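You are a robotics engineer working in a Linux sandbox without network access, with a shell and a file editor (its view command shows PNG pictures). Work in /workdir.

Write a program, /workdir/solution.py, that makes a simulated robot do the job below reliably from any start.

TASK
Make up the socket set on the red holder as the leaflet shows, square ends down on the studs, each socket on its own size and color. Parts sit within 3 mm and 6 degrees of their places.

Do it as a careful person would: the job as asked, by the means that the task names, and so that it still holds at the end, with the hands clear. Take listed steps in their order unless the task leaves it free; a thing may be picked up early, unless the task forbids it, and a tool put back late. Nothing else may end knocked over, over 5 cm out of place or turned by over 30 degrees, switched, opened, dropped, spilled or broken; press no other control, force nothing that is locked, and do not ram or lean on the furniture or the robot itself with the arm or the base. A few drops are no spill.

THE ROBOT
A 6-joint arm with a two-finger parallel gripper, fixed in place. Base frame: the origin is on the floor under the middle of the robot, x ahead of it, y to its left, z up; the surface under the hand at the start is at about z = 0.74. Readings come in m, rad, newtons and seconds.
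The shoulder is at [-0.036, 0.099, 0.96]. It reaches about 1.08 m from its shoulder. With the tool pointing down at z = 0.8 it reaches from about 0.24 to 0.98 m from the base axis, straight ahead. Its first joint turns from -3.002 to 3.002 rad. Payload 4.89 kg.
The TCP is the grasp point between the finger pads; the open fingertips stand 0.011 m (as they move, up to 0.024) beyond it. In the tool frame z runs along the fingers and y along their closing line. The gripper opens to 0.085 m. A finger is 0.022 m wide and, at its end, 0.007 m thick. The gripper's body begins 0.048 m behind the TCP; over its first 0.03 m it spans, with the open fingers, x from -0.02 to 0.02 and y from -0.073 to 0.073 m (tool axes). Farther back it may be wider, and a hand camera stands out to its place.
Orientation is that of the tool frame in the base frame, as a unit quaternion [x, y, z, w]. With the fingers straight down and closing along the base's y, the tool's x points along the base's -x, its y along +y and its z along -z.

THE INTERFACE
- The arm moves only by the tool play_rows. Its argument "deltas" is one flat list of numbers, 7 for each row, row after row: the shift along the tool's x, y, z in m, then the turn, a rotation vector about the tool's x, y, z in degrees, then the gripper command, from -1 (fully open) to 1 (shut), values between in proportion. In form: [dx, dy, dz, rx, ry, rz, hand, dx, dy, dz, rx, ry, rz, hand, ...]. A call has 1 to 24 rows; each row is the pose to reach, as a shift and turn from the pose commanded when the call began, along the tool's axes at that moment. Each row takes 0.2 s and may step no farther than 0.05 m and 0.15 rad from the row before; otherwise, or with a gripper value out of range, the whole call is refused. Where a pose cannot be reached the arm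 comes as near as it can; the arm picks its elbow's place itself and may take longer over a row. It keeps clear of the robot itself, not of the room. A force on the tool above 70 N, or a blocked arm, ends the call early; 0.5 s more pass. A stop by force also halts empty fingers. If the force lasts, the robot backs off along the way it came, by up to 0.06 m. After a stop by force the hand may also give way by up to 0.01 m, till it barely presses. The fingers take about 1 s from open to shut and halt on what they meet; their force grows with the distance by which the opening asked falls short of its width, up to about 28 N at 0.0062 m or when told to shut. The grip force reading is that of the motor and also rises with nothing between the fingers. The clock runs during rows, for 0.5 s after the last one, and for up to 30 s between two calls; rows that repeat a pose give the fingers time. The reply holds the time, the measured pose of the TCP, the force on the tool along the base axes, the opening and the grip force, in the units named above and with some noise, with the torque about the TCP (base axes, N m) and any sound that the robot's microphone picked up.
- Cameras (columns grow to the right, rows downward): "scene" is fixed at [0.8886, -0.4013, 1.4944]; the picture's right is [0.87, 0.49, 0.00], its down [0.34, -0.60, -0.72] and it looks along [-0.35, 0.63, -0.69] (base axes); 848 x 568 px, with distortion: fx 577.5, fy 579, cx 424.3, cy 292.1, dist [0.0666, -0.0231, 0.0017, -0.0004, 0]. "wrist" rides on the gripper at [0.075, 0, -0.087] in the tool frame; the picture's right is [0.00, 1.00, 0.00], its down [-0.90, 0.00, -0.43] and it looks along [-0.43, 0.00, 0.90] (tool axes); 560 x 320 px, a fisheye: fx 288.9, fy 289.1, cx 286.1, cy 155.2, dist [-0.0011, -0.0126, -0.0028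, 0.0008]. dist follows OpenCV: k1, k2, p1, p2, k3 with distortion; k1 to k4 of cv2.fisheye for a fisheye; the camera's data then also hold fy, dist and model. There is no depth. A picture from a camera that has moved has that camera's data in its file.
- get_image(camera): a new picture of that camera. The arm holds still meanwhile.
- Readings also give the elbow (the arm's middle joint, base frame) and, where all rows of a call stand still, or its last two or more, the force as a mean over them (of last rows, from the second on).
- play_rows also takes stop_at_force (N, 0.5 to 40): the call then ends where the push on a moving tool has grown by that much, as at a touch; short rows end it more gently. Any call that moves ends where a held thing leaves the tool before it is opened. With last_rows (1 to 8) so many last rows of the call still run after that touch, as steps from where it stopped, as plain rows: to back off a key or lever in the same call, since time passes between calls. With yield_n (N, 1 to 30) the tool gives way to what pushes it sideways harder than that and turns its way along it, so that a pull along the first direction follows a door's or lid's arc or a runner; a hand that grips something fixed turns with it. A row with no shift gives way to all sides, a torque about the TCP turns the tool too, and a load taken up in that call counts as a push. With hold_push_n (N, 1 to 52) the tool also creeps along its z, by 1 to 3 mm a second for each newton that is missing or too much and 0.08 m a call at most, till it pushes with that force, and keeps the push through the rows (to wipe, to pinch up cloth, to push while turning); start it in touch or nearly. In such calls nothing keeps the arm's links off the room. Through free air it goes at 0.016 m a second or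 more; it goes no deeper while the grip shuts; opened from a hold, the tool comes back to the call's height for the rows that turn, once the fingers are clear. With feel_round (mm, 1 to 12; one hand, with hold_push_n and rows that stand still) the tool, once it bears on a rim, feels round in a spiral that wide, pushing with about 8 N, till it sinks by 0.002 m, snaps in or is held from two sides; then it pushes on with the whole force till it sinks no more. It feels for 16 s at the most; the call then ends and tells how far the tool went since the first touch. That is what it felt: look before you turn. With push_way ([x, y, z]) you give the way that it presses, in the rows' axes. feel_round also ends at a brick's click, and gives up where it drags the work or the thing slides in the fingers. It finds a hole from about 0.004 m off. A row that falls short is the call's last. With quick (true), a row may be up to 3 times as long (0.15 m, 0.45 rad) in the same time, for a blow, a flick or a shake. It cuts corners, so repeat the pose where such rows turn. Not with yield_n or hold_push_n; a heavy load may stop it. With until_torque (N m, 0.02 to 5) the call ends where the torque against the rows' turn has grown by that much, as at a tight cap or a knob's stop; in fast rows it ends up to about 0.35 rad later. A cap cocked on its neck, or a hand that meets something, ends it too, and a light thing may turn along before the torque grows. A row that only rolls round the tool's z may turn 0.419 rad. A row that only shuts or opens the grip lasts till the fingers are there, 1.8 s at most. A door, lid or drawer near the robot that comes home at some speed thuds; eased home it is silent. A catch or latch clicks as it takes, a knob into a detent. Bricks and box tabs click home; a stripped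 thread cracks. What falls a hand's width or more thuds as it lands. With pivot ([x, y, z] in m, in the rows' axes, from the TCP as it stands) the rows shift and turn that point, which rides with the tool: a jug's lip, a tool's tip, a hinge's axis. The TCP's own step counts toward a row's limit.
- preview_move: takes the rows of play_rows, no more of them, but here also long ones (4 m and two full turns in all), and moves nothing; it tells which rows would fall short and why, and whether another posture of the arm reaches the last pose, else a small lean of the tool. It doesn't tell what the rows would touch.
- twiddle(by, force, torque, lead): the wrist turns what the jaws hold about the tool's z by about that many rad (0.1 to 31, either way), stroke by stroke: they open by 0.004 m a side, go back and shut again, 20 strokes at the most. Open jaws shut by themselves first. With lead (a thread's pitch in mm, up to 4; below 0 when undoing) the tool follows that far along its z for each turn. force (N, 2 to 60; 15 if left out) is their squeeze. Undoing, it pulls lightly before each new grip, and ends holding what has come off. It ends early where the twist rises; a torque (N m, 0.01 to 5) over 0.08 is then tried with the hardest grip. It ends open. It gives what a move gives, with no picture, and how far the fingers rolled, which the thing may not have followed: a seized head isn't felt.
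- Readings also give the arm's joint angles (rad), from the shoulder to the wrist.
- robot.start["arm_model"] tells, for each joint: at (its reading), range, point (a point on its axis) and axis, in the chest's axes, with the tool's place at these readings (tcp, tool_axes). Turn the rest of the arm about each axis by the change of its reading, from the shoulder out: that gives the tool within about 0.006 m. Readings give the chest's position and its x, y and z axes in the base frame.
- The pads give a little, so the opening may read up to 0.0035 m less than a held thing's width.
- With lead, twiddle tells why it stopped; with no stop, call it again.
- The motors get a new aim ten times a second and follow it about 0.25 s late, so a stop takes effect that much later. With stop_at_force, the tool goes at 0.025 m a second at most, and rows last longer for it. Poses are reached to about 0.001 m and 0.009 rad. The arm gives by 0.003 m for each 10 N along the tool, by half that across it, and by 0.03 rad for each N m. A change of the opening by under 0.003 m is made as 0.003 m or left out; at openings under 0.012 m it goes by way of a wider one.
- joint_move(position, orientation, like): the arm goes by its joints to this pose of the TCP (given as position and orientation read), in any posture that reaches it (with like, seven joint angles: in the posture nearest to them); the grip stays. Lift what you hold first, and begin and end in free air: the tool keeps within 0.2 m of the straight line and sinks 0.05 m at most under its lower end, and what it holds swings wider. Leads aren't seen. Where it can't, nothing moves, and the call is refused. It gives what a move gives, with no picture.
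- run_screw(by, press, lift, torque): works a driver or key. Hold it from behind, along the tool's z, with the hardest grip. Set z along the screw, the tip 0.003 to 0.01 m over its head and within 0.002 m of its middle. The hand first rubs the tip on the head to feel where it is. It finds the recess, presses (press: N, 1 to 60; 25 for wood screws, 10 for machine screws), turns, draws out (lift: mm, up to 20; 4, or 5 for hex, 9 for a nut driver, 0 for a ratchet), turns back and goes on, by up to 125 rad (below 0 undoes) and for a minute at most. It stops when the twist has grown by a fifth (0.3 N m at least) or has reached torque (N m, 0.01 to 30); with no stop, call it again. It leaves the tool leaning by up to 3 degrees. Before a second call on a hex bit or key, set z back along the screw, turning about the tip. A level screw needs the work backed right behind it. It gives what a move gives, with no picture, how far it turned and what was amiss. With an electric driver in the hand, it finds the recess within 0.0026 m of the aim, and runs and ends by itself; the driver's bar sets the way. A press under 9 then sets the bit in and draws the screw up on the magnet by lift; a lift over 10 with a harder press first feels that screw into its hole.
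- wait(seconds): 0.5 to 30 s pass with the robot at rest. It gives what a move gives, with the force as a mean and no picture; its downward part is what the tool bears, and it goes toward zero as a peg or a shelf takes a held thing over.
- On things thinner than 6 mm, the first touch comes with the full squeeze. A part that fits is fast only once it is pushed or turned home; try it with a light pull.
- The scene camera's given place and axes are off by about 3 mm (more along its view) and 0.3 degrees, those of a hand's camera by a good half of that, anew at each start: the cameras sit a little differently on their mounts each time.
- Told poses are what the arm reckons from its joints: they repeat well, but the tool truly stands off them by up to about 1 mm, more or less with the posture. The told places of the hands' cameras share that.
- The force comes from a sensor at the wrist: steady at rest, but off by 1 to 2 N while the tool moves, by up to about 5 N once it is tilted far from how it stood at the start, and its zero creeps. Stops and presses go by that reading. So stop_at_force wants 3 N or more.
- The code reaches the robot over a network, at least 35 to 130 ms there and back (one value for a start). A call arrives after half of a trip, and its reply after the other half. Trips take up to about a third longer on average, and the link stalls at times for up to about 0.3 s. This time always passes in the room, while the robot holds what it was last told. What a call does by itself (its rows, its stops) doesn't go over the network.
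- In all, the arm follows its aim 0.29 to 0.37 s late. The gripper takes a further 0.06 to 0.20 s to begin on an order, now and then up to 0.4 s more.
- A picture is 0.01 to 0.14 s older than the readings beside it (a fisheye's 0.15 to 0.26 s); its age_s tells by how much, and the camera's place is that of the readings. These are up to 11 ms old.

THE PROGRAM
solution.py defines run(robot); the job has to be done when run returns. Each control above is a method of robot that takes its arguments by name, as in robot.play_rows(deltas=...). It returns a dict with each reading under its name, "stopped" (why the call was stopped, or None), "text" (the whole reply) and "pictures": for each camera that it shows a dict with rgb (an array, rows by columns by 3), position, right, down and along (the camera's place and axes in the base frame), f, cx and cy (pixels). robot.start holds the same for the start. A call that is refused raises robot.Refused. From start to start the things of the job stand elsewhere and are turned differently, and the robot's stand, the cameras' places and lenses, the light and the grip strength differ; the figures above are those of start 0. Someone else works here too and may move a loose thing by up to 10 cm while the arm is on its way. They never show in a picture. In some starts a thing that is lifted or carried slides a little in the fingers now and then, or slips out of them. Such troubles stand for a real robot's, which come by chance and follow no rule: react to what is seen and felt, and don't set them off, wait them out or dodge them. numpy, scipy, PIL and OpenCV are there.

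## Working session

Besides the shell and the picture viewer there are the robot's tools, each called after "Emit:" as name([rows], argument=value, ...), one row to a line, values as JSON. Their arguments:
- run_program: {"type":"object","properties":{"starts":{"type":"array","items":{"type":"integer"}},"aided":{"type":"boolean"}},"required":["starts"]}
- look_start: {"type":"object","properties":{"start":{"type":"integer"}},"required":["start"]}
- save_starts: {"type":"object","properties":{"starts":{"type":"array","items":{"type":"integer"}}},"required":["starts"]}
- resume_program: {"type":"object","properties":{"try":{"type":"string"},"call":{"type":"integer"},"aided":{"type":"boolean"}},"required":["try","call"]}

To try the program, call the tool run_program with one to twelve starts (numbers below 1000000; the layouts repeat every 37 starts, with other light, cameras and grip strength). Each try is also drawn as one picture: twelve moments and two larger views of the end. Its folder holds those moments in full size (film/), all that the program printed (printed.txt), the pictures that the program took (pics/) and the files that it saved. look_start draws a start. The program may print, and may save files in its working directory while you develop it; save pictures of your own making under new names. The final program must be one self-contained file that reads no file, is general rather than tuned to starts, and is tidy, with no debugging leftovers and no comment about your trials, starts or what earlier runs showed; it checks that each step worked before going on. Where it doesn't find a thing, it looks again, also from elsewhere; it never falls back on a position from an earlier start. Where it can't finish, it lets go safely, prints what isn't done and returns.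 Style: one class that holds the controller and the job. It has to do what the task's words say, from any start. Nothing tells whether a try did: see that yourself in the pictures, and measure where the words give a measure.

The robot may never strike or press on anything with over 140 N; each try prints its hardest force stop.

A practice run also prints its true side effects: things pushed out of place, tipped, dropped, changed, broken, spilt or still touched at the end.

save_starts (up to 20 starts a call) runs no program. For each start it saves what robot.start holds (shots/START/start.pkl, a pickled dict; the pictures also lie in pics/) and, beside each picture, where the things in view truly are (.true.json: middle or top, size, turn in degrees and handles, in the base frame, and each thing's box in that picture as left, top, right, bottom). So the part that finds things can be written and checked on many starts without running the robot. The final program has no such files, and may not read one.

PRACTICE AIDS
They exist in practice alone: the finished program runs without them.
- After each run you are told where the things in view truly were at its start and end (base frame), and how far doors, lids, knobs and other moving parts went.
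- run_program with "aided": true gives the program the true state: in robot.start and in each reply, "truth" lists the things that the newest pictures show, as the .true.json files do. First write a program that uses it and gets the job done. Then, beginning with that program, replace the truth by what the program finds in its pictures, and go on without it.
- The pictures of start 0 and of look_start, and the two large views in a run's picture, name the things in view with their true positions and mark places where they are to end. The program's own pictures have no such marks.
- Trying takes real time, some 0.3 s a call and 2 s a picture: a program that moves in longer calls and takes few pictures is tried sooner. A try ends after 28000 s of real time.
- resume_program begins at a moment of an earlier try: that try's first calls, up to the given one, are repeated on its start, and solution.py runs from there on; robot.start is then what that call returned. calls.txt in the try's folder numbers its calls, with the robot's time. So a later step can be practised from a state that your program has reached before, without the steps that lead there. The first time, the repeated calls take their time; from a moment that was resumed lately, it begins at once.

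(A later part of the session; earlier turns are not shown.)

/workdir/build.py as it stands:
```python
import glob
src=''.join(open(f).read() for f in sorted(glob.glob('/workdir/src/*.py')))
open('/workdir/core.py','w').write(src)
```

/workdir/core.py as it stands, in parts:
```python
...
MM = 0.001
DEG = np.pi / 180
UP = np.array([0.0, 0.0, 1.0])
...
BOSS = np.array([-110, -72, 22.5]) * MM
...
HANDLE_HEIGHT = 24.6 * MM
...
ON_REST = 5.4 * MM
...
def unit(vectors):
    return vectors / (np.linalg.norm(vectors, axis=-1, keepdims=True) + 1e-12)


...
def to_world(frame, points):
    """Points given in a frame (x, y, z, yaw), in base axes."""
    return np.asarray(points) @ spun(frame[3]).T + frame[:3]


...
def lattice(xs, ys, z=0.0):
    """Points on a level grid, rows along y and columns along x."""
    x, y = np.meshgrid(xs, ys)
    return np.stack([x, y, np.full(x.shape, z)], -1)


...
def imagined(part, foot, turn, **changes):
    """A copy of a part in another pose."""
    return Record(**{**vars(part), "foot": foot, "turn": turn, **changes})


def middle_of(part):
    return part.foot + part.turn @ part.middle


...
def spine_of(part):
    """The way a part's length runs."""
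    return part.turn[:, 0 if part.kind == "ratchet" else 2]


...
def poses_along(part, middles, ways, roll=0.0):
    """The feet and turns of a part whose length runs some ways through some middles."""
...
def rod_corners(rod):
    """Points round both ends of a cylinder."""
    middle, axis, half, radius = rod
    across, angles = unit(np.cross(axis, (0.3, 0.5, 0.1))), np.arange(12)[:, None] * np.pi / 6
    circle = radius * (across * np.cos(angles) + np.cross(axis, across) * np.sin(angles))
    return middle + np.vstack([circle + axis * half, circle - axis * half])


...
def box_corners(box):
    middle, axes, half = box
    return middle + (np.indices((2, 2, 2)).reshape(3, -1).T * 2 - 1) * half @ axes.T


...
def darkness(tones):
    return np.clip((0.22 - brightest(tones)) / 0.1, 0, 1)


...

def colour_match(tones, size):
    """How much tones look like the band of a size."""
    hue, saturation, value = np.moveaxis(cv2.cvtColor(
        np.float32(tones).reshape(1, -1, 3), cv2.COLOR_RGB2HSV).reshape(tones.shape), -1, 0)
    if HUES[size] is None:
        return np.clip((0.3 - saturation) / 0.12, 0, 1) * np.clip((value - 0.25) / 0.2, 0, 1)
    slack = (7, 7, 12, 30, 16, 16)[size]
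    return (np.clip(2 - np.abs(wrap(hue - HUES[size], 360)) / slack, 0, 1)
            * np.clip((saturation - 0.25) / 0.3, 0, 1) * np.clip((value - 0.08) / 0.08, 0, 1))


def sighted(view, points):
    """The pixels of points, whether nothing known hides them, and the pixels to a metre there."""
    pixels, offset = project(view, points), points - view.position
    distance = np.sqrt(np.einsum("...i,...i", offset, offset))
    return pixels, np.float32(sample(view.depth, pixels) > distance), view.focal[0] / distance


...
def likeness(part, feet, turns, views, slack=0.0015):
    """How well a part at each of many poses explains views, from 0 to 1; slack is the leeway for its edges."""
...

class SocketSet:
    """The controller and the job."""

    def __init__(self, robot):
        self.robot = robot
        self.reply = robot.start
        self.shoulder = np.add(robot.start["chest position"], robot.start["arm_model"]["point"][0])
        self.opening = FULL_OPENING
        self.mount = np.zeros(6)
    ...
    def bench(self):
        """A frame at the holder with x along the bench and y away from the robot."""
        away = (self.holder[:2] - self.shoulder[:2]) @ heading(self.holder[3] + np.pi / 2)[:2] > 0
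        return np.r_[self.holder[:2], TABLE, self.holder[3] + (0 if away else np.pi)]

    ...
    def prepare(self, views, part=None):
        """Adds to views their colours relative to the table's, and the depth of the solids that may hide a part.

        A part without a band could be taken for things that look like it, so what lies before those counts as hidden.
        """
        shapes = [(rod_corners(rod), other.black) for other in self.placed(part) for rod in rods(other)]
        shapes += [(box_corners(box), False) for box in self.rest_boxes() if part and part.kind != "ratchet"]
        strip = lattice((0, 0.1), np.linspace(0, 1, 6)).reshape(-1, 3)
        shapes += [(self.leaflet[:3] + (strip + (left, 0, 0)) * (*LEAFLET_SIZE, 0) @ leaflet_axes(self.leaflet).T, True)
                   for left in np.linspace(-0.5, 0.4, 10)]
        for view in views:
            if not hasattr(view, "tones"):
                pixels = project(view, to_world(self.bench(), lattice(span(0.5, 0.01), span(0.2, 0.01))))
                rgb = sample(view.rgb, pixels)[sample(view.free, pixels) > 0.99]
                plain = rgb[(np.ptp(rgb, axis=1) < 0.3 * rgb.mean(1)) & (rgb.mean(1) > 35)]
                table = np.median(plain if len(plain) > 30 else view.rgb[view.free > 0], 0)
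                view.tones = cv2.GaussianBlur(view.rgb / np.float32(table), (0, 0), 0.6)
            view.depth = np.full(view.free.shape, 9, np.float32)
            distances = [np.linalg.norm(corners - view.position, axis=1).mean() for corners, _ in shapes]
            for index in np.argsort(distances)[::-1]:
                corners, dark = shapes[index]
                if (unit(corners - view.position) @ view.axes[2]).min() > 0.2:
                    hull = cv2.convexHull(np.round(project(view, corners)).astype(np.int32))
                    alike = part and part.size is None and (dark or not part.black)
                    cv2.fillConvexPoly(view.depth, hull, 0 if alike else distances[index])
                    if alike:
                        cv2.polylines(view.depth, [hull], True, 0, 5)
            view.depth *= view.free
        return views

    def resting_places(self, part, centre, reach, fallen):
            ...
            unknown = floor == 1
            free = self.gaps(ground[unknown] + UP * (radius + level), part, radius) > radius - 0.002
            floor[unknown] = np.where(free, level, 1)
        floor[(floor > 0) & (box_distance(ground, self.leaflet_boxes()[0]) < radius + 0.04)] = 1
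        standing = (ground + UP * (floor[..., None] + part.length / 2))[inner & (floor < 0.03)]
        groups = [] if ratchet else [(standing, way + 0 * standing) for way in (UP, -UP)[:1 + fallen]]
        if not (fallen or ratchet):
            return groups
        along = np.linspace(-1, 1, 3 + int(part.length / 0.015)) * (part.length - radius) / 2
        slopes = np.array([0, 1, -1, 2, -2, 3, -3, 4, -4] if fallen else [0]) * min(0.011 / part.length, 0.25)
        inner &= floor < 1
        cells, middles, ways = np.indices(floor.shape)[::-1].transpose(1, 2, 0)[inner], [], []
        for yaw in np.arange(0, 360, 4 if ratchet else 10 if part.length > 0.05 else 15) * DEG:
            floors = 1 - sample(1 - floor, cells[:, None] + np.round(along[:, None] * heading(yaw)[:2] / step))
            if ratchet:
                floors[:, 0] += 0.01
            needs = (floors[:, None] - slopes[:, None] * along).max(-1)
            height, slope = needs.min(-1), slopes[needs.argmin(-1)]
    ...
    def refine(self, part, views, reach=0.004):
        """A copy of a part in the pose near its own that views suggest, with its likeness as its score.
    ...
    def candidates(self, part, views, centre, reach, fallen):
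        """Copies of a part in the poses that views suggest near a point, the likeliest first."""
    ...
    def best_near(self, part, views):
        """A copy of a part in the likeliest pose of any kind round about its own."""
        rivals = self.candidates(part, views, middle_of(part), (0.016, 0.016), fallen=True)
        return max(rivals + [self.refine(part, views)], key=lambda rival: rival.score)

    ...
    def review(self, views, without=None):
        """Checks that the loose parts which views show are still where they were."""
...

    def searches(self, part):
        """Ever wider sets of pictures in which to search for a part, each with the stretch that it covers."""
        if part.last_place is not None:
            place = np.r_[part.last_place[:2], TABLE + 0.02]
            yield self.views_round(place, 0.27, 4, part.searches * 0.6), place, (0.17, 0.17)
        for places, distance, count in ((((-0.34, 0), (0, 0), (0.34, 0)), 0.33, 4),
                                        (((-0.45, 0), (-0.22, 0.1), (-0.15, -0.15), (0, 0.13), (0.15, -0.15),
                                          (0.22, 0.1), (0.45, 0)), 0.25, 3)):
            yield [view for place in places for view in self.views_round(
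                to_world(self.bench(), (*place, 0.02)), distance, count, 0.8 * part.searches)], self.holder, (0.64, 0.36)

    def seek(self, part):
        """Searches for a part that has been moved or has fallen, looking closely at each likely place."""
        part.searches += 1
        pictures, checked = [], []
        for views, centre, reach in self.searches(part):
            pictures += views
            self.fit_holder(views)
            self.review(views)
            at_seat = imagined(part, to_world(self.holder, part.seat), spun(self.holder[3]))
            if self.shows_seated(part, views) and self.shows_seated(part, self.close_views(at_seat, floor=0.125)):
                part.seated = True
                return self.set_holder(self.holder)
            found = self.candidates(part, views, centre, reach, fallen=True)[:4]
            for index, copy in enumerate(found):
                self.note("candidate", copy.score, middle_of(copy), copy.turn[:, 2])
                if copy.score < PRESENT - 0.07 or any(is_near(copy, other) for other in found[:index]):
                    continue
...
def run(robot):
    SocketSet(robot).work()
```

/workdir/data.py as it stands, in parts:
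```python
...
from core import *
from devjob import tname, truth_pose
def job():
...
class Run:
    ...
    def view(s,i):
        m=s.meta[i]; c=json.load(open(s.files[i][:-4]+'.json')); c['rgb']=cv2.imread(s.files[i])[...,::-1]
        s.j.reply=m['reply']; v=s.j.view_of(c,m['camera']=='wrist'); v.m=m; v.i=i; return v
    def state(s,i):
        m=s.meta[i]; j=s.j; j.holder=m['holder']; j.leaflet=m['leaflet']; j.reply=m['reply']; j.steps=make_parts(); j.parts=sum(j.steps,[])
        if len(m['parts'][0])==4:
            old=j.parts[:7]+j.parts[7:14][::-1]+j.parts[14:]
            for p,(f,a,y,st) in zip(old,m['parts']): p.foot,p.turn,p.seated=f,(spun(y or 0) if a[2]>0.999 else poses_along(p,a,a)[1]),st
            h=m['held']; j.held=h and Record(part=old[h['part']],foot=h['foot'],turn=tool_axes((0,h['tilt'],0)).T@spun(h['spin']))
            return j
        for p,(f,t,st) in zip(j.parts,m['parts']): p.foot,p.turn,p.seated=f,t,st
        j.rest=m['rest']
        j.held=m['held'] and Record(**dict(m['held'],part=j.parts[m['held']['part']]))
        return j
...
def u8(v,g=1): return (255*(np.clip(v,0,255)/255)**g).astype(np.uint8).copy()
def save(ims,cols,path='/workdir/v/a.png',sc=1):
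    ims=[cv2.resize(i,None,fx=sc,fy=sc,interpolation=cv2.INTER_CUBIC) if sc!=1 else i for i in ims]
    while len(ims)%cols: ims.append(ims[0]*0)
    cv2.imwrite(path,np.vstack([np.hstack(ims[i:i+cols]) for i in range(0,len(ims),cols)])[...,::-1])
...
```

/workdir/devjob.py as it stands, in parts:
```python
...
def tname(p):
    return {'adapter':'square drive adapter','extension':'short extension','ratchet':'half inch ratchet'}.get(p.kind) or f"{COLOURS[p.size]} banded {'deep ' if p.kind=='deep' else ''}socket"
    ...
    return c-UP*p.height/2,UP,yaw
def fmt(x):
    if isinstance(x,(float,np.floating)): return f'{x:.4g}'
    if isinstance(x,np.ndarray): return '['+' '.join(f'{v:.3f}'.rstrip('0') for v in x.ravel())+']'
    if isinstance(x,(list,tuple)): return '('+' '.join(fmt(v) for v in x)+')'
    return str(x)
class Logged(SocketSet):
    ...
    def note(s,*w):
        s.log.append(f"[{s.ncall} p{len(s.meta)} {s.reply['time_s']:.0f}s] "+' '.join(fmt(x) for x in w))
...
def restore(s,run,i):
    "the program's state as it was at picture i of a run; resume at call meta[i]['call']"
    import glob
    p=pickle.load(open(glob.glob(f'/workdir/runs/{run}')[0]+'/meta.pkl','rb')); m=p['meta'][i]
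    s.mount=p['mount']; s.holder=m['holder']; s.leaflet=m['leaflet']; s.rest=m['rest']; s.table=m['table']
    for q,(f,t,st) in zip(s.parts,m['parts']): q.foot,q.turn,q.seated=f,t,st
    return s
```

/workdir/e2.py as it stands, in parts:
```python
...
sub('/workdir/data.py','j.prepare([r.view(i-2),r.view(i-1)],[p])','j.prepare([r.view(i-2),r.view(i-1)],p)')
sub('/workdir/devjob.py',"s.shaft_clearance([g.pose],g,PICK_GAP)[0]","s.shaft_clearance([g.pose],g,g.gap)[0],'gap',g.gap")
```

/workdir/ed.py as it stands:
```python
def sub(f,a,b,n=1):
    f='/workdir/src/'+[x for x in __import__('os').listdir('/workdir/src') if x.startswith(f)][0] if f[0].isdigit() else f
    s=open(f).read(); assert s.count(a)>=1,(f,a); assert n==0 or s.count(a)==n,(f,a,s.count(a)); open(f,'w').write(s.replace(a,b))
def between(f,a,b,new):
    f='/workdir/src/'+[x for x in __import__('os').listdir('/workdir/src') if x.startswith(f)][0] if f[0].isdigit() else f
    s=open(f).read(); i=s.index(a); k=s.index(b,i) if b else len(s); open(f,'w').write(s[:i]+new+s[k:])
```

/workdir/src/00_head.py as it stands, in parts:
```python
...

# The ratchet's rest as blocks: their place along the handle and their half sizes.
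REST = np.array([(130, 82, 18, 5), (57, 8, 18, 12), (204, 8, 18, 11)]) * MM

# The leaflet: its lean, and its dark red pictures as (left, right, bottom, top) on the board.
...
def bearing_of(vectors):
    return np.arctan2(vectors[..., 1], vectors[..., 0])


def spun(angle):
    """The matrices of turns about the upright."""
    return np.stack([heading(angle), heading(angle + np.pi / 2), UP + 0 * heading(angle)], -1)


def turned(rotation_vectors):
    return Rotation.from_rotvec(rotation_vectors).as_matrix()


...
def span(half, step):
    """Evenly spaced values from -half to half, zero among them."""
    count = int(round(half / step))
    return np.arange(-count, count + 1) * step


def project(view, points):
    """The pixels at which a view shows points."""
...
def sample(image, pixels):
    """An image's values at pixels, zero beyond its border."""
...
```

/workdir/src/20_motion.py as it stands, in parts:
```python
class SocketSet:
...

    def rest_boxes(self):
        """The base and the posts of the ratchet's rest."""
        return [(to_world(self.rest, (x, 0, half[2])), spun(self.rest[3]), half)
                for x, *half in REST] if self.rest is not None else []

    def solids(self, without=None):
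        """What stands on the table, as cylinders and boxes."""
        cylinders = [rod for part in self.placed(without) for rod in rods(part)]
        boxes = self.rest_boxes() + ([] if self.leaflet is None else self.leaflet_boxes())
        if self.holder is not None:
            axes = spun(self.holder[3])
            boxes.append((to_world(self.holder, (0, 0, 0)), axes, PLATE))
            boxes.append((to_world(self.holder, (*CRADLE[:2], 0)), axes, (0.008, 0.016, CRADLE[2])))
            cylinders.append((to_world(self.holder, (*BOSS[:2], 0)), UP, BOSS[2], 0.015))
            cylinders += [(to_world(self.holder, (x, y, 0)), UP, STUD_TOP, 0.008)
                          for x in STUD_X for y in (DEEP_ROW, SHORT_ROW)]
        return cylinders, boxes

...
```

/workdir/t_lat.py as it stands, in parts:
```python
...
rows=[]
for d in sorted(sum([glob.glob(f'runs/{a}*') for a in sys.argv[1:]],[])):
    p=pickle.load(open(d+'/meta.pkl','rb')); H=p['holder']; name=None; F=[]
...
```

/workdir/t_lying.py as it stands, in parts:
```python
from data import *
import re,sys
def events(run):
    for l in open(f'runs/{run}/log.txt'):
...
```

View /workdir/v/a.png

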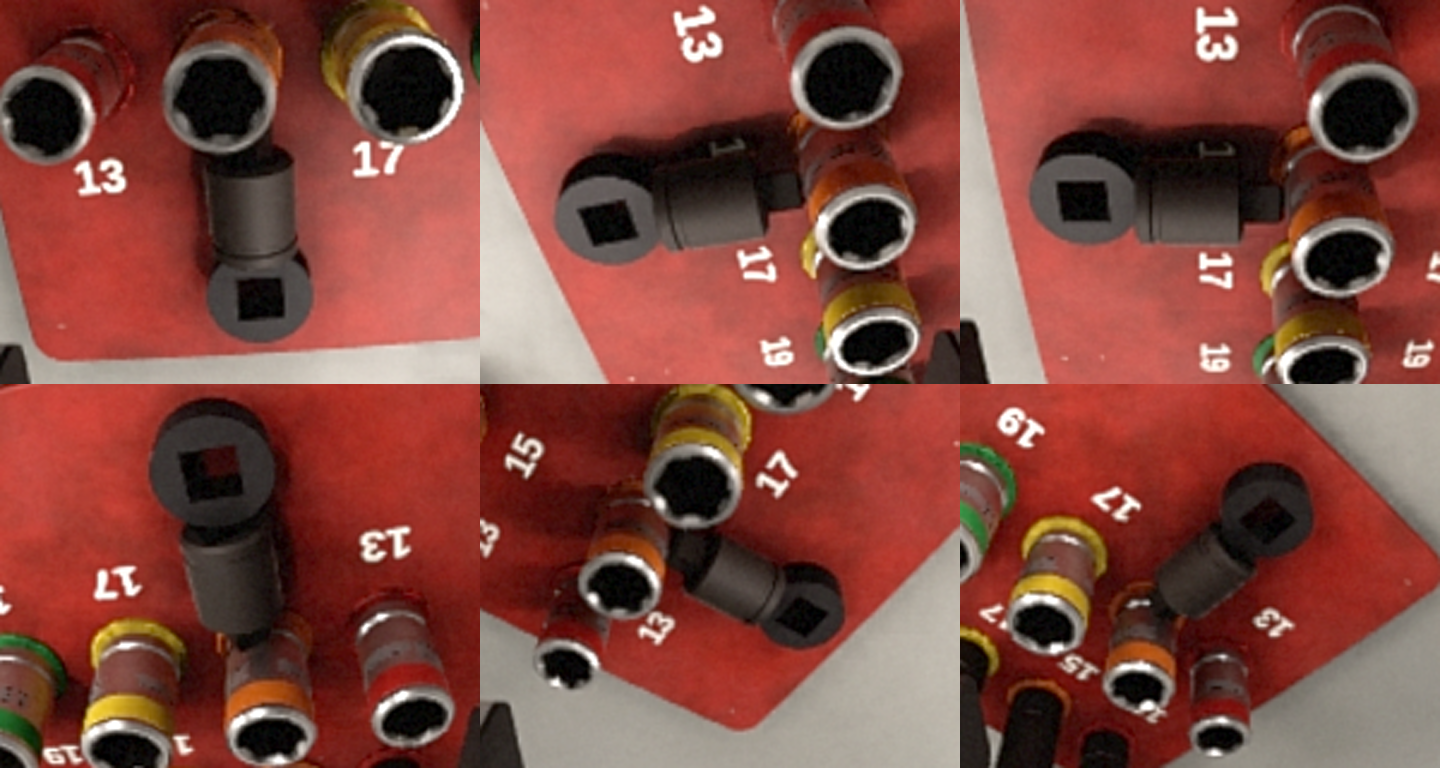

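```bash
cd /workdir; cat t_bench.py; python - <<'E'
from data import *
r=Run('027_start50'); j=r.state(139); j.table=r.meta[139]['table']; p=j.parts[14]
def test():
    for idx in ((139,140),(185,186),(96,97,98,99),(94,95,96,97,98,99)):
        vs=j.prepare([r.view(i) for i in idx],p)
        w=np.array([0.68,0.733,0]); true=imagined(p,*poses_along(p,np.array([0.557,0.321,0.762]),unit(w)))
        f=j.refine(true,vs); t={k:round(float(v[0]),2) for k,v in likeness.terms.items()}
        b=j.best_near(true,vs)
        print(idx,round(f.score,2),(middle_of(f)-middle_of(true))/MM,t,'| best',round(b.score,2),(middle_of(b)-middle_of(true))/MM,b.turn[:,2])
test()
import core
src=open('core.py').read().replace('''        strip = lattice((0, 0.1)''','''        if part and part.kind == "adapter":
            shapes += [(rod_corners((to_world(self.holder, (*BOSS[:2], 0.0165)), UP, 0.006, 0.015)), True)]
        strip = lattice((0, 0.1)''')
ns={}; exec(src,ns); SocketSet.prepare=ns['SocketSet'].prepare
test()
E
```

```text
"scores and errors of all close inspections, by kind"
from t_lying import *
from multiprocessing import Pool
def one(run):
    r=Run(run); last=None; out=[]
    for i,name in events(run):
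        if i+1>=len(r.meta): continue
        j=r.state(i); p=[q for q in j.parts if q.name==name][0]
        if p.foot is None or p.kind=='ratchet': continue
        if last is not None and np.linalg.norm(last-middle_of(p))<0.01: continue
        last=middle_of(p)
        t=[t for t in r.meta[i+1]['truth'] or [] if t['name']==tname(p)]
        if t and np.linalg.norm(t[0]['centre']-middle_of(p))>0.012: continue
        if not t and (p.kind!='extension' or is_lying(p)): continue
        vs=j.prepare([r.view(i),r.view(i+1)],p); f=j.refine(p,vs)
        if np.linalg.norm(middle_of(f)-middle_of(p))>0.003: f=j.refine(f,vs)
        e=np.linalg.norm(t[0]['centre']-middle_of(f))/MM if t else 0
        ang=abs(np.degrees(np.arccos(np.clip(f.turn[2,2],-1,1)))-t[0]['tilt']) if t else 0
        out.append((p.kind,bool(is_lying(p)),f.score,e,ang,run,i))
    return out
if __name__=='__main__':
    res=sum(Pool(2).map(one,sys.argv[1:] or ['016_start7','016_start8','016_start9','016_start10','015_start3','015_start4','015_start5','015_start6']),[])
    for kind in ('deep','short','adapter','extension'):
        for ly in (False,True):
            a=np.array([x[2:5] for x in res if x[:2]==(kind,ly)])
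            if len(a): print(kind,ly,len(a),'score',np.percentile(a[:,0],(0,10,50)).round(2),'err',np.percentile(a[:,1],(50,90,100)).round(1),'ang',np.percentile(a[:,2],(50,90,100)).round(0))
    print([(x[5][9:],x[6],round(float(x[2]),2),round(float(x[3]),1),round(float(x[4]))) for x in res if x[3]>3.2 or x[4]>6 or x[2]<0.62])
(139, 140) 0.61 [1.911 2.13  1.813] {'left': 0.76, 'right': 0.5, 'ends': 0.43, 'square': 0.87, 'body': 0.59} | best 0.66 [-5.689  5.815 -0.006] [-0.774 -0.633  0.   ]
(185, 186) 0.63 [-0.239  4.497  4.957] {'left': 0.47, 'right': 0.6, 'ends': 0.43, 'square': 0.91, 'body': 0.91} | best 0.65 [-10.413   2.117   0.069] [-0.891 -0.453  0.   ]
(96, 97, 98, 99) 0.72 [ 2.456  0.786 -0.061] {'left': 0.68, 'right': 0.77, 'ends': 0.48, 'square': 0.95, 'body': 0.8} | best 0.72 [ 2.456  0.786 -0.061] [ 0.695  0.719 -0.001]
(94, 95, 96, 97, 98, 99) 0.7 [ 2.508  0.77  -0.019] {'left': 0.71, 'right': 0.67, 'ends': 0.48, 'square': 0.95, 'body': 0.78} | best 0.7 [ 2.508  0.77  -0.019] [ 0.703  0.711 -0.   ]
(139, 140) 0.62 [1.663 2.056 2.143] {'left': 0.76, 'right': 0.51, 'ends': 0.5, 'square': 0.87, 'body': 0.64} | best 0.66 [-5.528  6.014  0.203] [-0.772 -0.635 -0.018]
(185, 186) 0.64 [-0.932  3.178  4.385] {'left': 0.51, 'right': 0.59, 'ends': 0.47, 'square': 0.93, 'body': 0.91} | best 0.65 [-6.536  5.779 -0.068] [-0.781 -0.624 -0.   ]
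(96, 97, 98, 99) 0.72 [ 2.549  0.735 -0.013] {'left': 0.68, 'right': 0.77, 'ends': 0.47, 'square': 0.95, 'body': 0.83} | best 0.72 [ 2.549  0.735 -0.013] [ 0.697  0.717 -0.   ]
(94, 95, 96, 97, 98, 99) 0.7 [ 2.068  0.337 -0.026] {'left': 0.71, 'right': 0.68, 'ends': 0.49, 'square': 0.95, 'body': 0.8} | best 0.7 [ 2.263 -0.186  0.488] [0.744 0.668 0.014]
```

```bash
cd /workdir; python - <<'E'
from data import *
import time
r=Run('027_start50'); j=r.state(95); j.table=r.meta[139]['table']; p=j.parts[14]; j.held=None
def test():
    for idx in ((94,95,96,97),(141,142,143,144)):
        vs=j.prepare([r.view(i) for i in idx],p); t=time.time()
        f=j.candidates(p,vs,np.array([0.596,0.256,0.76]),(0.17,0.17),True)[:4]
        print([(round(b.score,2),((middle_of(b)-(0.557,0.321,0.762))/MM).round(),b.turn[:,2].round(1)) for b in f],round(time.time()-t))
    for idx in ((94,95,96,97,98,99),(141,142,143,144,145,146)):
        vs=j.prepare([r.view(i) for i in idx],p)
        b=j.best_near(imagined(p,*poses_along(p,np.array([0.551,0.312,0.764]),unit(np.array([-0.697,-0.707,0.119])))),vs)
        print('near',round(b.score,2),((middle_of(b)-(0.557,0.321,0.762))/MM).round(),b.turn[:,2].round(1))
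test()
src=open('core.py').read().replace('''(part.length - radius) / 2
''','''(part.length / 2 - 0.8 * radius)
''')
ns={}; exec(src,ns); SocketSet.resting_places=ns['SocketSet'].resting_places
test()
E
```

```text
[(np.float64(0.63), array([-6., -9.,  2.]), array([-0.7, -0.7,  0.1])), (np.float64(0.54), array([143., -87.,  38.]), array([ 0.6,  0.8, -0. ])), (np.float64(0.54), array([-18., -13.,   6.]), array([ 0.4,  0.9, -0.2])), (np.float64(0.5), array([-14., -20.,  10.]), array([-0.9, -0.4, -0. ]))] 5
[(np.float64(0.6), array([-17., -12.,   0.]), array([0.7, 0.7, 0.2])), (np.float64(0.58), array([ 167., -116.,   38.]), array([ 0.6, -0.7, -0.2])), (np.float64(0.56), array([-4.,  6.,  0.]), array([-0.8, -0.6, -0. ])), (np.float64(0.52), array([-16., -12.,   6.]), array([ 0.6,  0.8, -0.3]))] 6
near 0.65 [-6. -9.  2.] [-0.7 -0.7  0.1]
near 0.61 [ 2. -0.  1.] [0.7 0.7 0. ]
[(np.float64(0.67), array([ 3.,  1., -0.]), array([ 0.7,  0.7, -0. ])), (np.float64(0.62), array([-6., -9.,  2.]), array([-0.7, -0.7,  0.1])), (np.float64(0.61), array([ 0., -3.,  0.]), array([-0.4, -0.9,  0. ])), (np.float64(0.58), array([-3., -1., -2.]), array([-0.9, -0.4,  0. ]))] 5
[(np.float64(0.6), array([ 3.,  1., -0.]), array([0.7, 0.7, 0. ])), (np.float64(0.58), array([ 167., -116.,   38.]), array([ 0.6, -0.7, -0.2])), (np.float64(0.56), array([-4.,  6.,  0.]), array([-0.8, -0.6, -0. ])), (np.float64(0.53), array([-16., -12.,   6.]), array([ 0.6,  0.8, -0.2]))] 5
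near 0.7 [ 3.  1. -0.] [ 0.7  0.7 -0. ]
near 0.61 [ 2. -0.  1.] [0.7 0.7 0. ]
```

```bash
cd /workdir; cat t_c2.py; cat t_lying.py | head -30
```

```text
from t_crop import *
ims=[]
for a in sys.argv[1:]:
    run,k,i=a.split(':'); k,i=int(k),int(i); r=Run(run); j=r.state(i); p=j.parts[k]; vs=j.prepare([r.view(i),r.view(i+1)],p); f=j.refine(p,vs)
    for v in vs: ims.append(crop(j,v,f,f.foot,f.turn,half=75,sc=1.7))
save(ims,4)
from data import *
import re,sys
def events(run):
    for l in open(f'runs/{run}/log.txt'):
        m=re.match(r'\[\d+ p(\d+) \d+s\] -- (.*)',l)
        if m: yield int(m[1]),m[2]
if __name__=='__main__':
  for run in ('016_start7','016_start8','016_start9','016_start10'):
    r=Run(run); last=None
    for i,name in events(run):
        if i+1>=len(r.meta): continue
        j=r.state(i); p=[q for q in j.parts if q.name==name][0]
        if p.foot is None or not is_lying(p) or p.kind not in sys.argv[1].split(','): continue
        if last is not None and np.linalg.norm(last-middle_of(p))<0.01: continue
        last=middle_of(p)
        vs=j.prepare([r.view(i),r.view(i+1)],p); f=j.refine(p,vs); likeness(f,f.foot,f.turn,vs)
        t=[t for t in r.meta[i+1]['truth'] or [] if t['name']==tname(p)]
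        print(run[9:],i,name[:12],round(f.score,2),'z',round(middle_of(f)[2]/MM-740),'az',f.turn[2,2].round(2),t and (np.round((t[0]['centre']-middle_of(f))/MM).tolist(),t[0]['tilt']),' '.join(f'{k[:6]}{x[0]:.1f}' for k,x in likeness.terms.items()))
```

```bash
cd /workdir; cat > t_seek.py <<'E'
"first search after each slip: is the likeliest candidate the true pose?"
from data import *
import re,sys,os
from multiprocessing import Pool
def one(run):
    r=Run(run); out=[]; L=open(r.d+'/log.txt').read().split('\n')
    for n,l in enumerate(L):
        m=re.match(r'\[\d+ p(\d+) \d+s\] SEEK (.*) \[(.*)\]',l)
        if not m or 'slipped' not in L[n-1]: continue
        i=int(m[1]); place=np.array(m[3].split(),float)
        if i+4>len(r.meta): continue
        j=r.state(i); j.table=r.meta[i].get('table'); p=[q for q in j.parts if q.name==m[2]][0]
        t=[t for k in range(4) for t in r.meta[i+k]['truth'] or [] if t['name']==tname(p)]
        if not t or p.kind=='ratchet' or np.abs((t[0]['centre']-place)@spun(j.bench()[3]))[:2].max()>0.17: continue
        f=j.candidates(p,[r.view(i+k) for k in range(4)],np.r_[place[:2],0.76],(0.17,0.17),True)[:4]
        ok=[np.linalg.norm(t[0]['centre']-middle_of(c))<0.005 and abs(np.degrees(np.arccos(np.clip(c.turn[2,2],-1,1)))-t[0]['tilt'])<15 for c in f]
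        out.append((run[4:],i,p.kind,ok.index(True) if any(ok) else -1,round(float(f[0].score),2) if f else 0,t[0]['tilt']))
    return out
if __name__=='__main__':
    runs=[os.path.basename(d) for a in sys.argv[1:] for d in sorted(glob.glob(f'runs/{a}*'))]
    res=sum(Pool(2).map(one,runs,1),[])
    print(len(res),'top',sum(x[3]==0 for x in res),'some',sum(x[3]>=0 for x in res)); print([x for x in res if x[3]])
E
time python t_seek.py 016 021 022 026 027
python - <<'E'
from ed import *
sub('45',"* (part.length - radius) / 2\n","* (part.length / 2 - 0.8 * radius)\n")
E
python build.py; python t_seek.py 016 021 022 026 027
```

```text
83 top 74 some 76
[('start10', 219, 'short', -1, 0.6, 0), ('start7', 262, 'short', 2, 0.58, 0), ('start8', 355, 'short', -1, 0.77, 30), ('start8', 365, 'short', -1, 0.62, 90), ('start8', 429, 'adapter', 1, 0.72, 0), ('start9', 291, 'deep', -1, 0.62, 90), ('start9', 372, 'short', -1, 0.75, 15), ('start9', 438, 'adapter', -1, 0.68, 0), ('start50', 94, 'adapter', -1, 0.63, 89)]
Still running in the background as job /tmp/bash_jobs.1000/44ed06972048 (pid 7705).
real	5m22.513s
user	10m25.599s
sys	0m2.210s
```

```bash
cd /workdir; cat /tmp/bash_jobs.1000/44ed06972048/stdout; grep -n "self.rest\b\|self.rest\[" src/*.py | cut -c1-170
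```

```text
83 top 74 some 76
[('start10', 219, 'short', -1, 0.6, 0), ('start7', 262, 'short', 2, 0.58, 0), ('start8', 355, 'short', -1, 0.77, 30), ('start8', 365, 'short', -1, 0.62, 90), ('start8', 429, 'adapter', 1, 0.72, 0), ('start9', 291, 'deep', -1, 0.62, 90), ('start9', 372, 'short', -1, 0.75, 15), ('start9', 438, 'adapter', -1, 0.68, 0), ('start50', 94, 'adapter', -1, 0.63, 89)]
83 top 75 some 79
[('start10', 219, 'short', -1, 0.58, 0), ('start10', 289, 'adapter', 1, 0.68, 0), ('start7', 262, 'short', 1, 0.57, 0), ('start8', 365, 'short', -1, 0.66, 90), ('start8', 429, 'adapter', 1, 0.72, 0), ('start9', 291, 'deep', -1, 0.62, 90), ('start9', 372, 'short', 1, 0.76, 15), ('start9', 438, 'adapter', -1, 0.68, 0)]
src/20_motion.py:14:        self.holder = self.leaflet = self.rest = self.table = self.held = None
src/20_motion.py:133:        return [(to_world(self.rest, (x, 0, half[2])), spun(self.rest[3]), half)
src/20_motion.py:134:                for x, *half in REST] if self.rest is not None else []
src/50_parts.py:44:                    self.rest = np.r_[part.foot[:2], self.holder[2], bearing_of(part.turn[:, 0])]
src/70_handle.py:140:        part, middle = hold.part, to_world(self.rest, (hold.part.middle[0], 0, ON_REST + HANDLE_HEIGHT))
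src/70_handle.py:142:            rested = imagined(part, *poses_along(part, middle, heading(self.rest[3]), roll))
src/70_handle.py:155:        if part.kind == "ratchet" and self.rest is not None:
```

```bash
cd /workdir; python - <<'E'
from ed import *
sub('00','''# The ratchet's rest as blocks: their place along the handle and their half sizes.
REST = np.array([(130, 82, 18, 5), (57, 8, 18, 12), (204, 8, 18, 11)]) * MM
''','''# The ratchet's rest: how far along the handle its middle is, its blocks (their place along it and
# their half sizes) and the hue of its wood.
REST_AT = 130 * MM
REST = np.array([(0, 82, 18, 5), (-73, 8, 18, 12), (74, 8, 18, 11)]) * MM
WOOD = 33
''')
between('20','''    def rest_boxes(self):''','''    def solids(''','''    def rest_boxes(self):
        """The base and the posts of the ratchet's rest, whose frame is followed by its roll."""
        if self.rest is None:
            return []
        axes = spun(self.rest[3]) @ turned((self.rest[4], 0, 0))
        return [(self.rest[:3] + axes @ (x, 0, half[2]), axes, half) for x, *half in REST]

''')
sub('50','''self.rest = np.r_[part.foot[:2], self.holder[2], bearing_of(part.turn[:, 0])]''',
 '''self.rest = np.r_[part.foot + spine_of(part) * REST_AT - UP * ON_REST, bearing_of(spine_of(part)), 0]''')
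sub('70','''        part, middle = hold.part, to_world(self.rest, (hold.part.middle[0], 0, ON_REST + HANDLE_HEIGHT))
''','''        part = hold.part
        middle = to_world(self.rest, (part.middle[0] - REST_AT, 0, ON_REST + HANDLE_HEIGHT))
''')
sub('15','''def colour_match(tones, size):
    """How much tones look like the band of a size."""
    hue, saturation, value = np.moveaxis(cv2.cvtColor(
        np.float32(tones).reshape(1, -1, 3), cv2.COLOR_RGB2HSV).reshape(tones.shape), -1, 0)
''','''def hsv(tones):
    return np.moveaxis(cv2.cvtColor(np.float32(tones).reshape(1, -1, 3), cv2.COLOR_RGB2HSV).reshape(tones.shape), -1, 0)


def wood_match(tones):
    hue, saturation, _ = hsv(tones)
    return np.clip(2 - np.abs(hue - WOOD) / 10, 0, 1) * np.clip((saturation - 0.25) / 0.15, 0, 1) * (1 - darkness(tones))


def colour_match(tones, size):
    """How much tones look like the band of a size."""
    hue, saturation, value = hsv(tones)
''')
sub('50','''    def searches(self, part):''','''    def find_rest(self, views):
        """Brings the pose of the ratchet's rest up to date, upright or on its side, where views show its wood."""
        blocks = [box_corners(((x, 0, half[2]), np.eye(3), np.subtract(half, 0.001))) for x, *half in REST]
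        edges = np.vstack([np.linspace(corners[:4], corners[4:], 6).reshape(-1, 3) for corners in blocks])
        woods = [cv2.GaussianBlur(wood_match(view.tones), (0, 0), 1.5) for view in self.prepare(views)]
        trials, best = np.random.default_rng(0).normal(size=(500, 5)) * (1, 1, 0, 10, 0), (0.5, self.rest)
        for roll in np.array([0, 90, -90]) * DEG:
            rest = np.r_[self.rest[:2], self.holder[2] + REST[0, 2] * abs(np.sin(roll)), self.rest[3], roll]
            for spread in (0.02, 0.01, 0.005, 0.002, 0.001):
                rests = rest + trials * spread
                points = rests[:, None, :3] + edges @ (spun(rests[:, 3]) @ turned((roll, 0, 0))).transpose(0, 2, 1)
                pixels, seen, _ = zip(*(sighted(view, points) for view in views))
                scores = np.sum([sample(*pair) for pair in zip(woods, pixels)] * np.array(seen), (0, 2)) / (
                    np.sum(seen, (0, 2)) + len(edges) / 4)
                rest = rests[np.argsort(-scores)[:5]].mean(0)
            self.note("rest", rest, scores.max())
            best = max(best, (scores.max() - 0.02 * abs(roll), rest), key=lambda option: option[0])
        self.rest = best[1]

    def searches(self, part):''')
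sub('50','''            self.review(views)
            at_seat''','''            if part.kind == "ratchet" and self.rest is not None:
                self.find_rest(views)
            self.review(views)
            at_seat''')
sub('data.py','''        j.rest=m['rest']
''','''        j.rest=fix_rest(m['rest'])
''')
sub('data.py','from devjob import tname, truth_pose','from devjob import tname, truth_pose, fix_rest')
sub('devjob.py',"s.rest=m['rest']","s.rest=fix_rest(m['rest'])")
sub('devjob.py',"def fmt(x):","def fix_rest(r): return r if r is None or len(r)==5 else np.r_[to_world(r,(0.13,0,0)),r[3],0]\ndef fmt(x):")
E
python build.py; cat > t_rest2.py <<'E'
from data import *
import re,sys,time
for d in sorted(sum([glob.glob(f'/workdir/runs/{a}*') for a in sys.argv[1:]],[])):
    r=Run(d)
    for l in open(d+'/log.txt'):
        m=re.match(r'\[\d+ p(\d+) \d+s\] SEEK ratchet \[',l)
        if not m: continue
        i=int(m[1]); j=r.state(i); old=j.rest.copy(); out=[]; j.note=lambda w,p,s: out.append(f"{s:.2f} {((p[:3]-old[:3])@spun(old[3])/MM)[:2].round()} {np.degrees(p[3]-old[3]):.0f}"); t=time.time()
        j.find_rest([r.view(i+k) for k in range(4)]); print(os.path.basename(d),i,' | '.join(out),'->',round(j.rest[4]/DEG),f'{time.time()-t:.1f}s')
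E
python t_rest2.py 016 019 022 026 027
```

```text
016_start10 421 0.52 [5. 1.] 1 | 0.44 [4. 6.] -2 | 0.48 [  2. -18.] -0 -> 0 0.4s
016_start10 482 0.56 [ 5. -0.] -0 | 0.46 [5. 6.] -2 | 0.47 [  4. -12.] -4 -> 0 0.4s
016_start10 519 0.59 [5. 0.] -0 | 0.50 [7. 8.] -1 | 0.51 [  7. -15.] 0 -> 0 0.5s
016_start10 527 0.50 [ 3. -0.] -0 | 0.52 [ 3. 11.] -1 | 0.50 [ 2. -8.] 1 -> 0 0.5s
016_start7 465 0.38 [3. 0.] 0 | 0.36 [ 6. 14.] -2 | 0.33 [ 5. -7.] -1 -> 0 0.3s
016_start7 476 0.39 [6. 0.] 0 | 0.37 [12. 10.] -1 | 0.39 [  8. -15.] 1 -> 0 0.3s
016_start7 523 0.39 [ 8. 10.] 16 | 0.35 [ 6. -2.] -19 | 0.38 [ 6. -3.] -1 -> 0 0.3s
016_start7 526 0.41 [-2. -2.] 2 | 0.38 [-6. -4.] 9 | 0.39 [ -4. -16.] 3 -> 0 0.3s
016_start8 544 0.41 [ 5. -4.] -1 | 0.47 [ 0. 10.] 4 | 0.45 [-1. -1.] -3 -> 0 0.4s
016_start9 519 0.40 [ 5. -6.] -1 | 0.44 [14.  1.] -7 | 0.42 [ 13. -12.] 1 -> 0 0.3s
016_start9 538 0.44 [ 6. -6.] -1 | 0.47 [13.  6.] -4 | 0.45 [ 10. -16.] -3 -> 0 0.3s
019_start5 126 0.47 [ 4. -1.] -1 | 0.47 [12. 14.] -1 | 0.45 [ 6. -7.] 0 -> 0 0.3s
019_start5 175 0.48 [ 4. -1.] -1 | 0.47 [ 6. 15.] 0 | 0.45 [ 6. -6.] 0 -> 0 0.3s
019_start5 191 0.49 [ 5. -0.] -0 | 0.33 [ 7. 15.] 1 | 0.33 [  7. -13.] -1 -> 0 0.3s
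019_start5 237 0.49 [ 6. -0.] -0 | 0.34 [ 8. 13.] 3 | 0.33 [ 11. -16.] -0 -> 0 0.3s
019_start5 283 0.49 [ 5. -0.] -0 | 0.35 [ 9. 13.] 0 | 0.35 [  5. -17.] -2 -> 0 0.3s
019_start5 323 0.53 [ 5. -1.] -0 | 0.37 [ 8. 12.] 3 | 0.36 [  9. -17.] -1 -> 0 0.3s
022_start22 96 0.50 [ 2. -0.] 0 | 0.36 [ 1. -5.] -2 | 0.41 [  4. -15.] -2 -> 0 0.3s
026_start43 104 0.44 [  6. -36.] -4 | 0.60 [  5. -16.] -5 | 0.52 [  5. -34.] -4 -> 90 0.3s
026_start43 147 0.42 [  3. -35.] -5 | 0.59 [  4. -16.] -5 | 0.53 [  4. -31.] 1 -> 90 0.5s
026_start43 187 0.40 [  7. -35.] -5 | 0.57 [  5. -16.] -5 | 0.51 [  6. -31.] 2 -> 90 0.5s
026_start46 94 0.53 [ 5. -1.] -0 | 0.54 [ 9. 13.] -2 | 0.52 [ 4. -7.] 1 -> 0 0.4s
027_start47 70 0.32 [2. 2.] 0 | 0.30 [1. 0.] -4 | 0.32 [  1. -13.] 4 -> 0 0.4s
027_start47 85 0.49 [ 1. -0.] 0 | 0.53 [ 1. 12.] -1 | 0.50 [ 1. -9.] 0 -> 0 0.4s
027_start48 70 0.48 [ 4. -1.] -0 | 0.38 [10. 17.] 2 | 0.31 [7. 2.] 9 -> 0 0.3s
027_start50 196 0.51 [ 5. -1.] -0 | 0.44 [11. 16.] 2 | 0.36 [12. -7.] 3 -> 0 0.3s
027_start51 94 0.48 [ 5. -0.] 0 | 0.38 [10. 16.] 3 | 0.33 [  9. -13.] -1 -> 0 0.3s
027_start52 80 0.50 [ 5. -2.] -1 | 0.46 [ 9. 14.] 1 | 0.38 [11.  4.] -5 -> 0 0.3s
027_start53 70 0.55 [ 3. -1.] -0 | 0.42 [ 5. 15.] 2 | 0.37 [ 6. -0.] 10 -> 0 0.3s
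027_start54 70 0.36 [4. 0.] -0 | 0.25 [-4. -5.] -2 | 0.28 [ 11. -17.] -8 -> 0 0.4s
027_start56 119 0.55 [ 4. -0.] -0 | 0.55 [ 7. 11.] -3 | 0.53 [  5. -10.] -3 -> 0 0.5s
027_start57 72 0.50 [ 4. -1.] -0 | 0.31 [ 6. 12.] 1 | 0.33 [  4. -15.] -2 -> 0 0.5s
027_start58 90 0.59 [ 4. -0.] 0 | 0.61 [4. 9.] 1 | 0.58 [  5. -11.] -1 -> 0 0.5s
```

```bash
cd /workdir; python - <<'E'
from data import *
ims=[]
for run,i in (('027_start47',85),('027_start58',90),('026_start43',104),('027_start54',70)):
    r=Run(run); j=r.state(i); vs=j.prepare([r.view(i+k) for k in range(4)]); j.find_rest(vs)
    for v in vs[:2]:
        c=np.clip(project(v,j.rest[:3]).astype(int),(0,0),(559,319))
        a=u8(v.rgb,0.8); b=np.dstack([np.uint8(wood_match(v.tones)*255)]*3).copy()
        for box in j.rest_boxes(): cv2.polylines(b,[cv2.convexHull(np.round(project(v,box_corners(box))).astype(np.int32))],True,(255,0,0),1)
        h,s,val=hsv(v.tones); px=project(v,to_world(j.rest,lattice(span(0.06,0.02),span(0.012,0.012),0.01).reshape(-1,3)))
        print(run,np.percentile(sample(h,px),(20,50,80)),np.percentile(sample(s,px),(20,50,80)),np.percentile(sample(val,px),(20,50,80)))
        ims+=[cv2.copyMakeBorder(x,100,100,125,125,cv2.BORDER_CONSTANT)[c[1]:c[1]+200,c[0]:c[0]+250] for x in (a,b)]
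save(ims,4,sc=1.5)
E
```

```text
027_start47 [29.204 32.303 34.543] [0.223 0.244 0.275] [1.104 1.28  1.336]
027_start47 [31.432 34.89  37.064] [0.257 0.299 0.328] [1.2   1.518 1.585]
027_start58 [29.56  31.091 32.69 ] [0.339 0.363 0.396] [0.939 1.162 1.268]
027_start58 [30.969 32.197 33.524] [0.424 0.451 0.494] [0.786 1.029 1.134]
026_start43 [26.552 29.23  32.56 ] [0.12  0.38  0.667] [0.166 0.229 0.475]
026_start43 [ 32.707  33.675 192.263] [0.028 0.116 0.351] [0.607 0.674 1.828]
027_start54 [ 17.672  28.55  240.805] [0.054 0.096 0.357] [0.726 0.943 1.266]
027_start54 [ 29.604  31.414 308.582] [0.025 0.061 0.398] [0.773 0.944 1.338]
```

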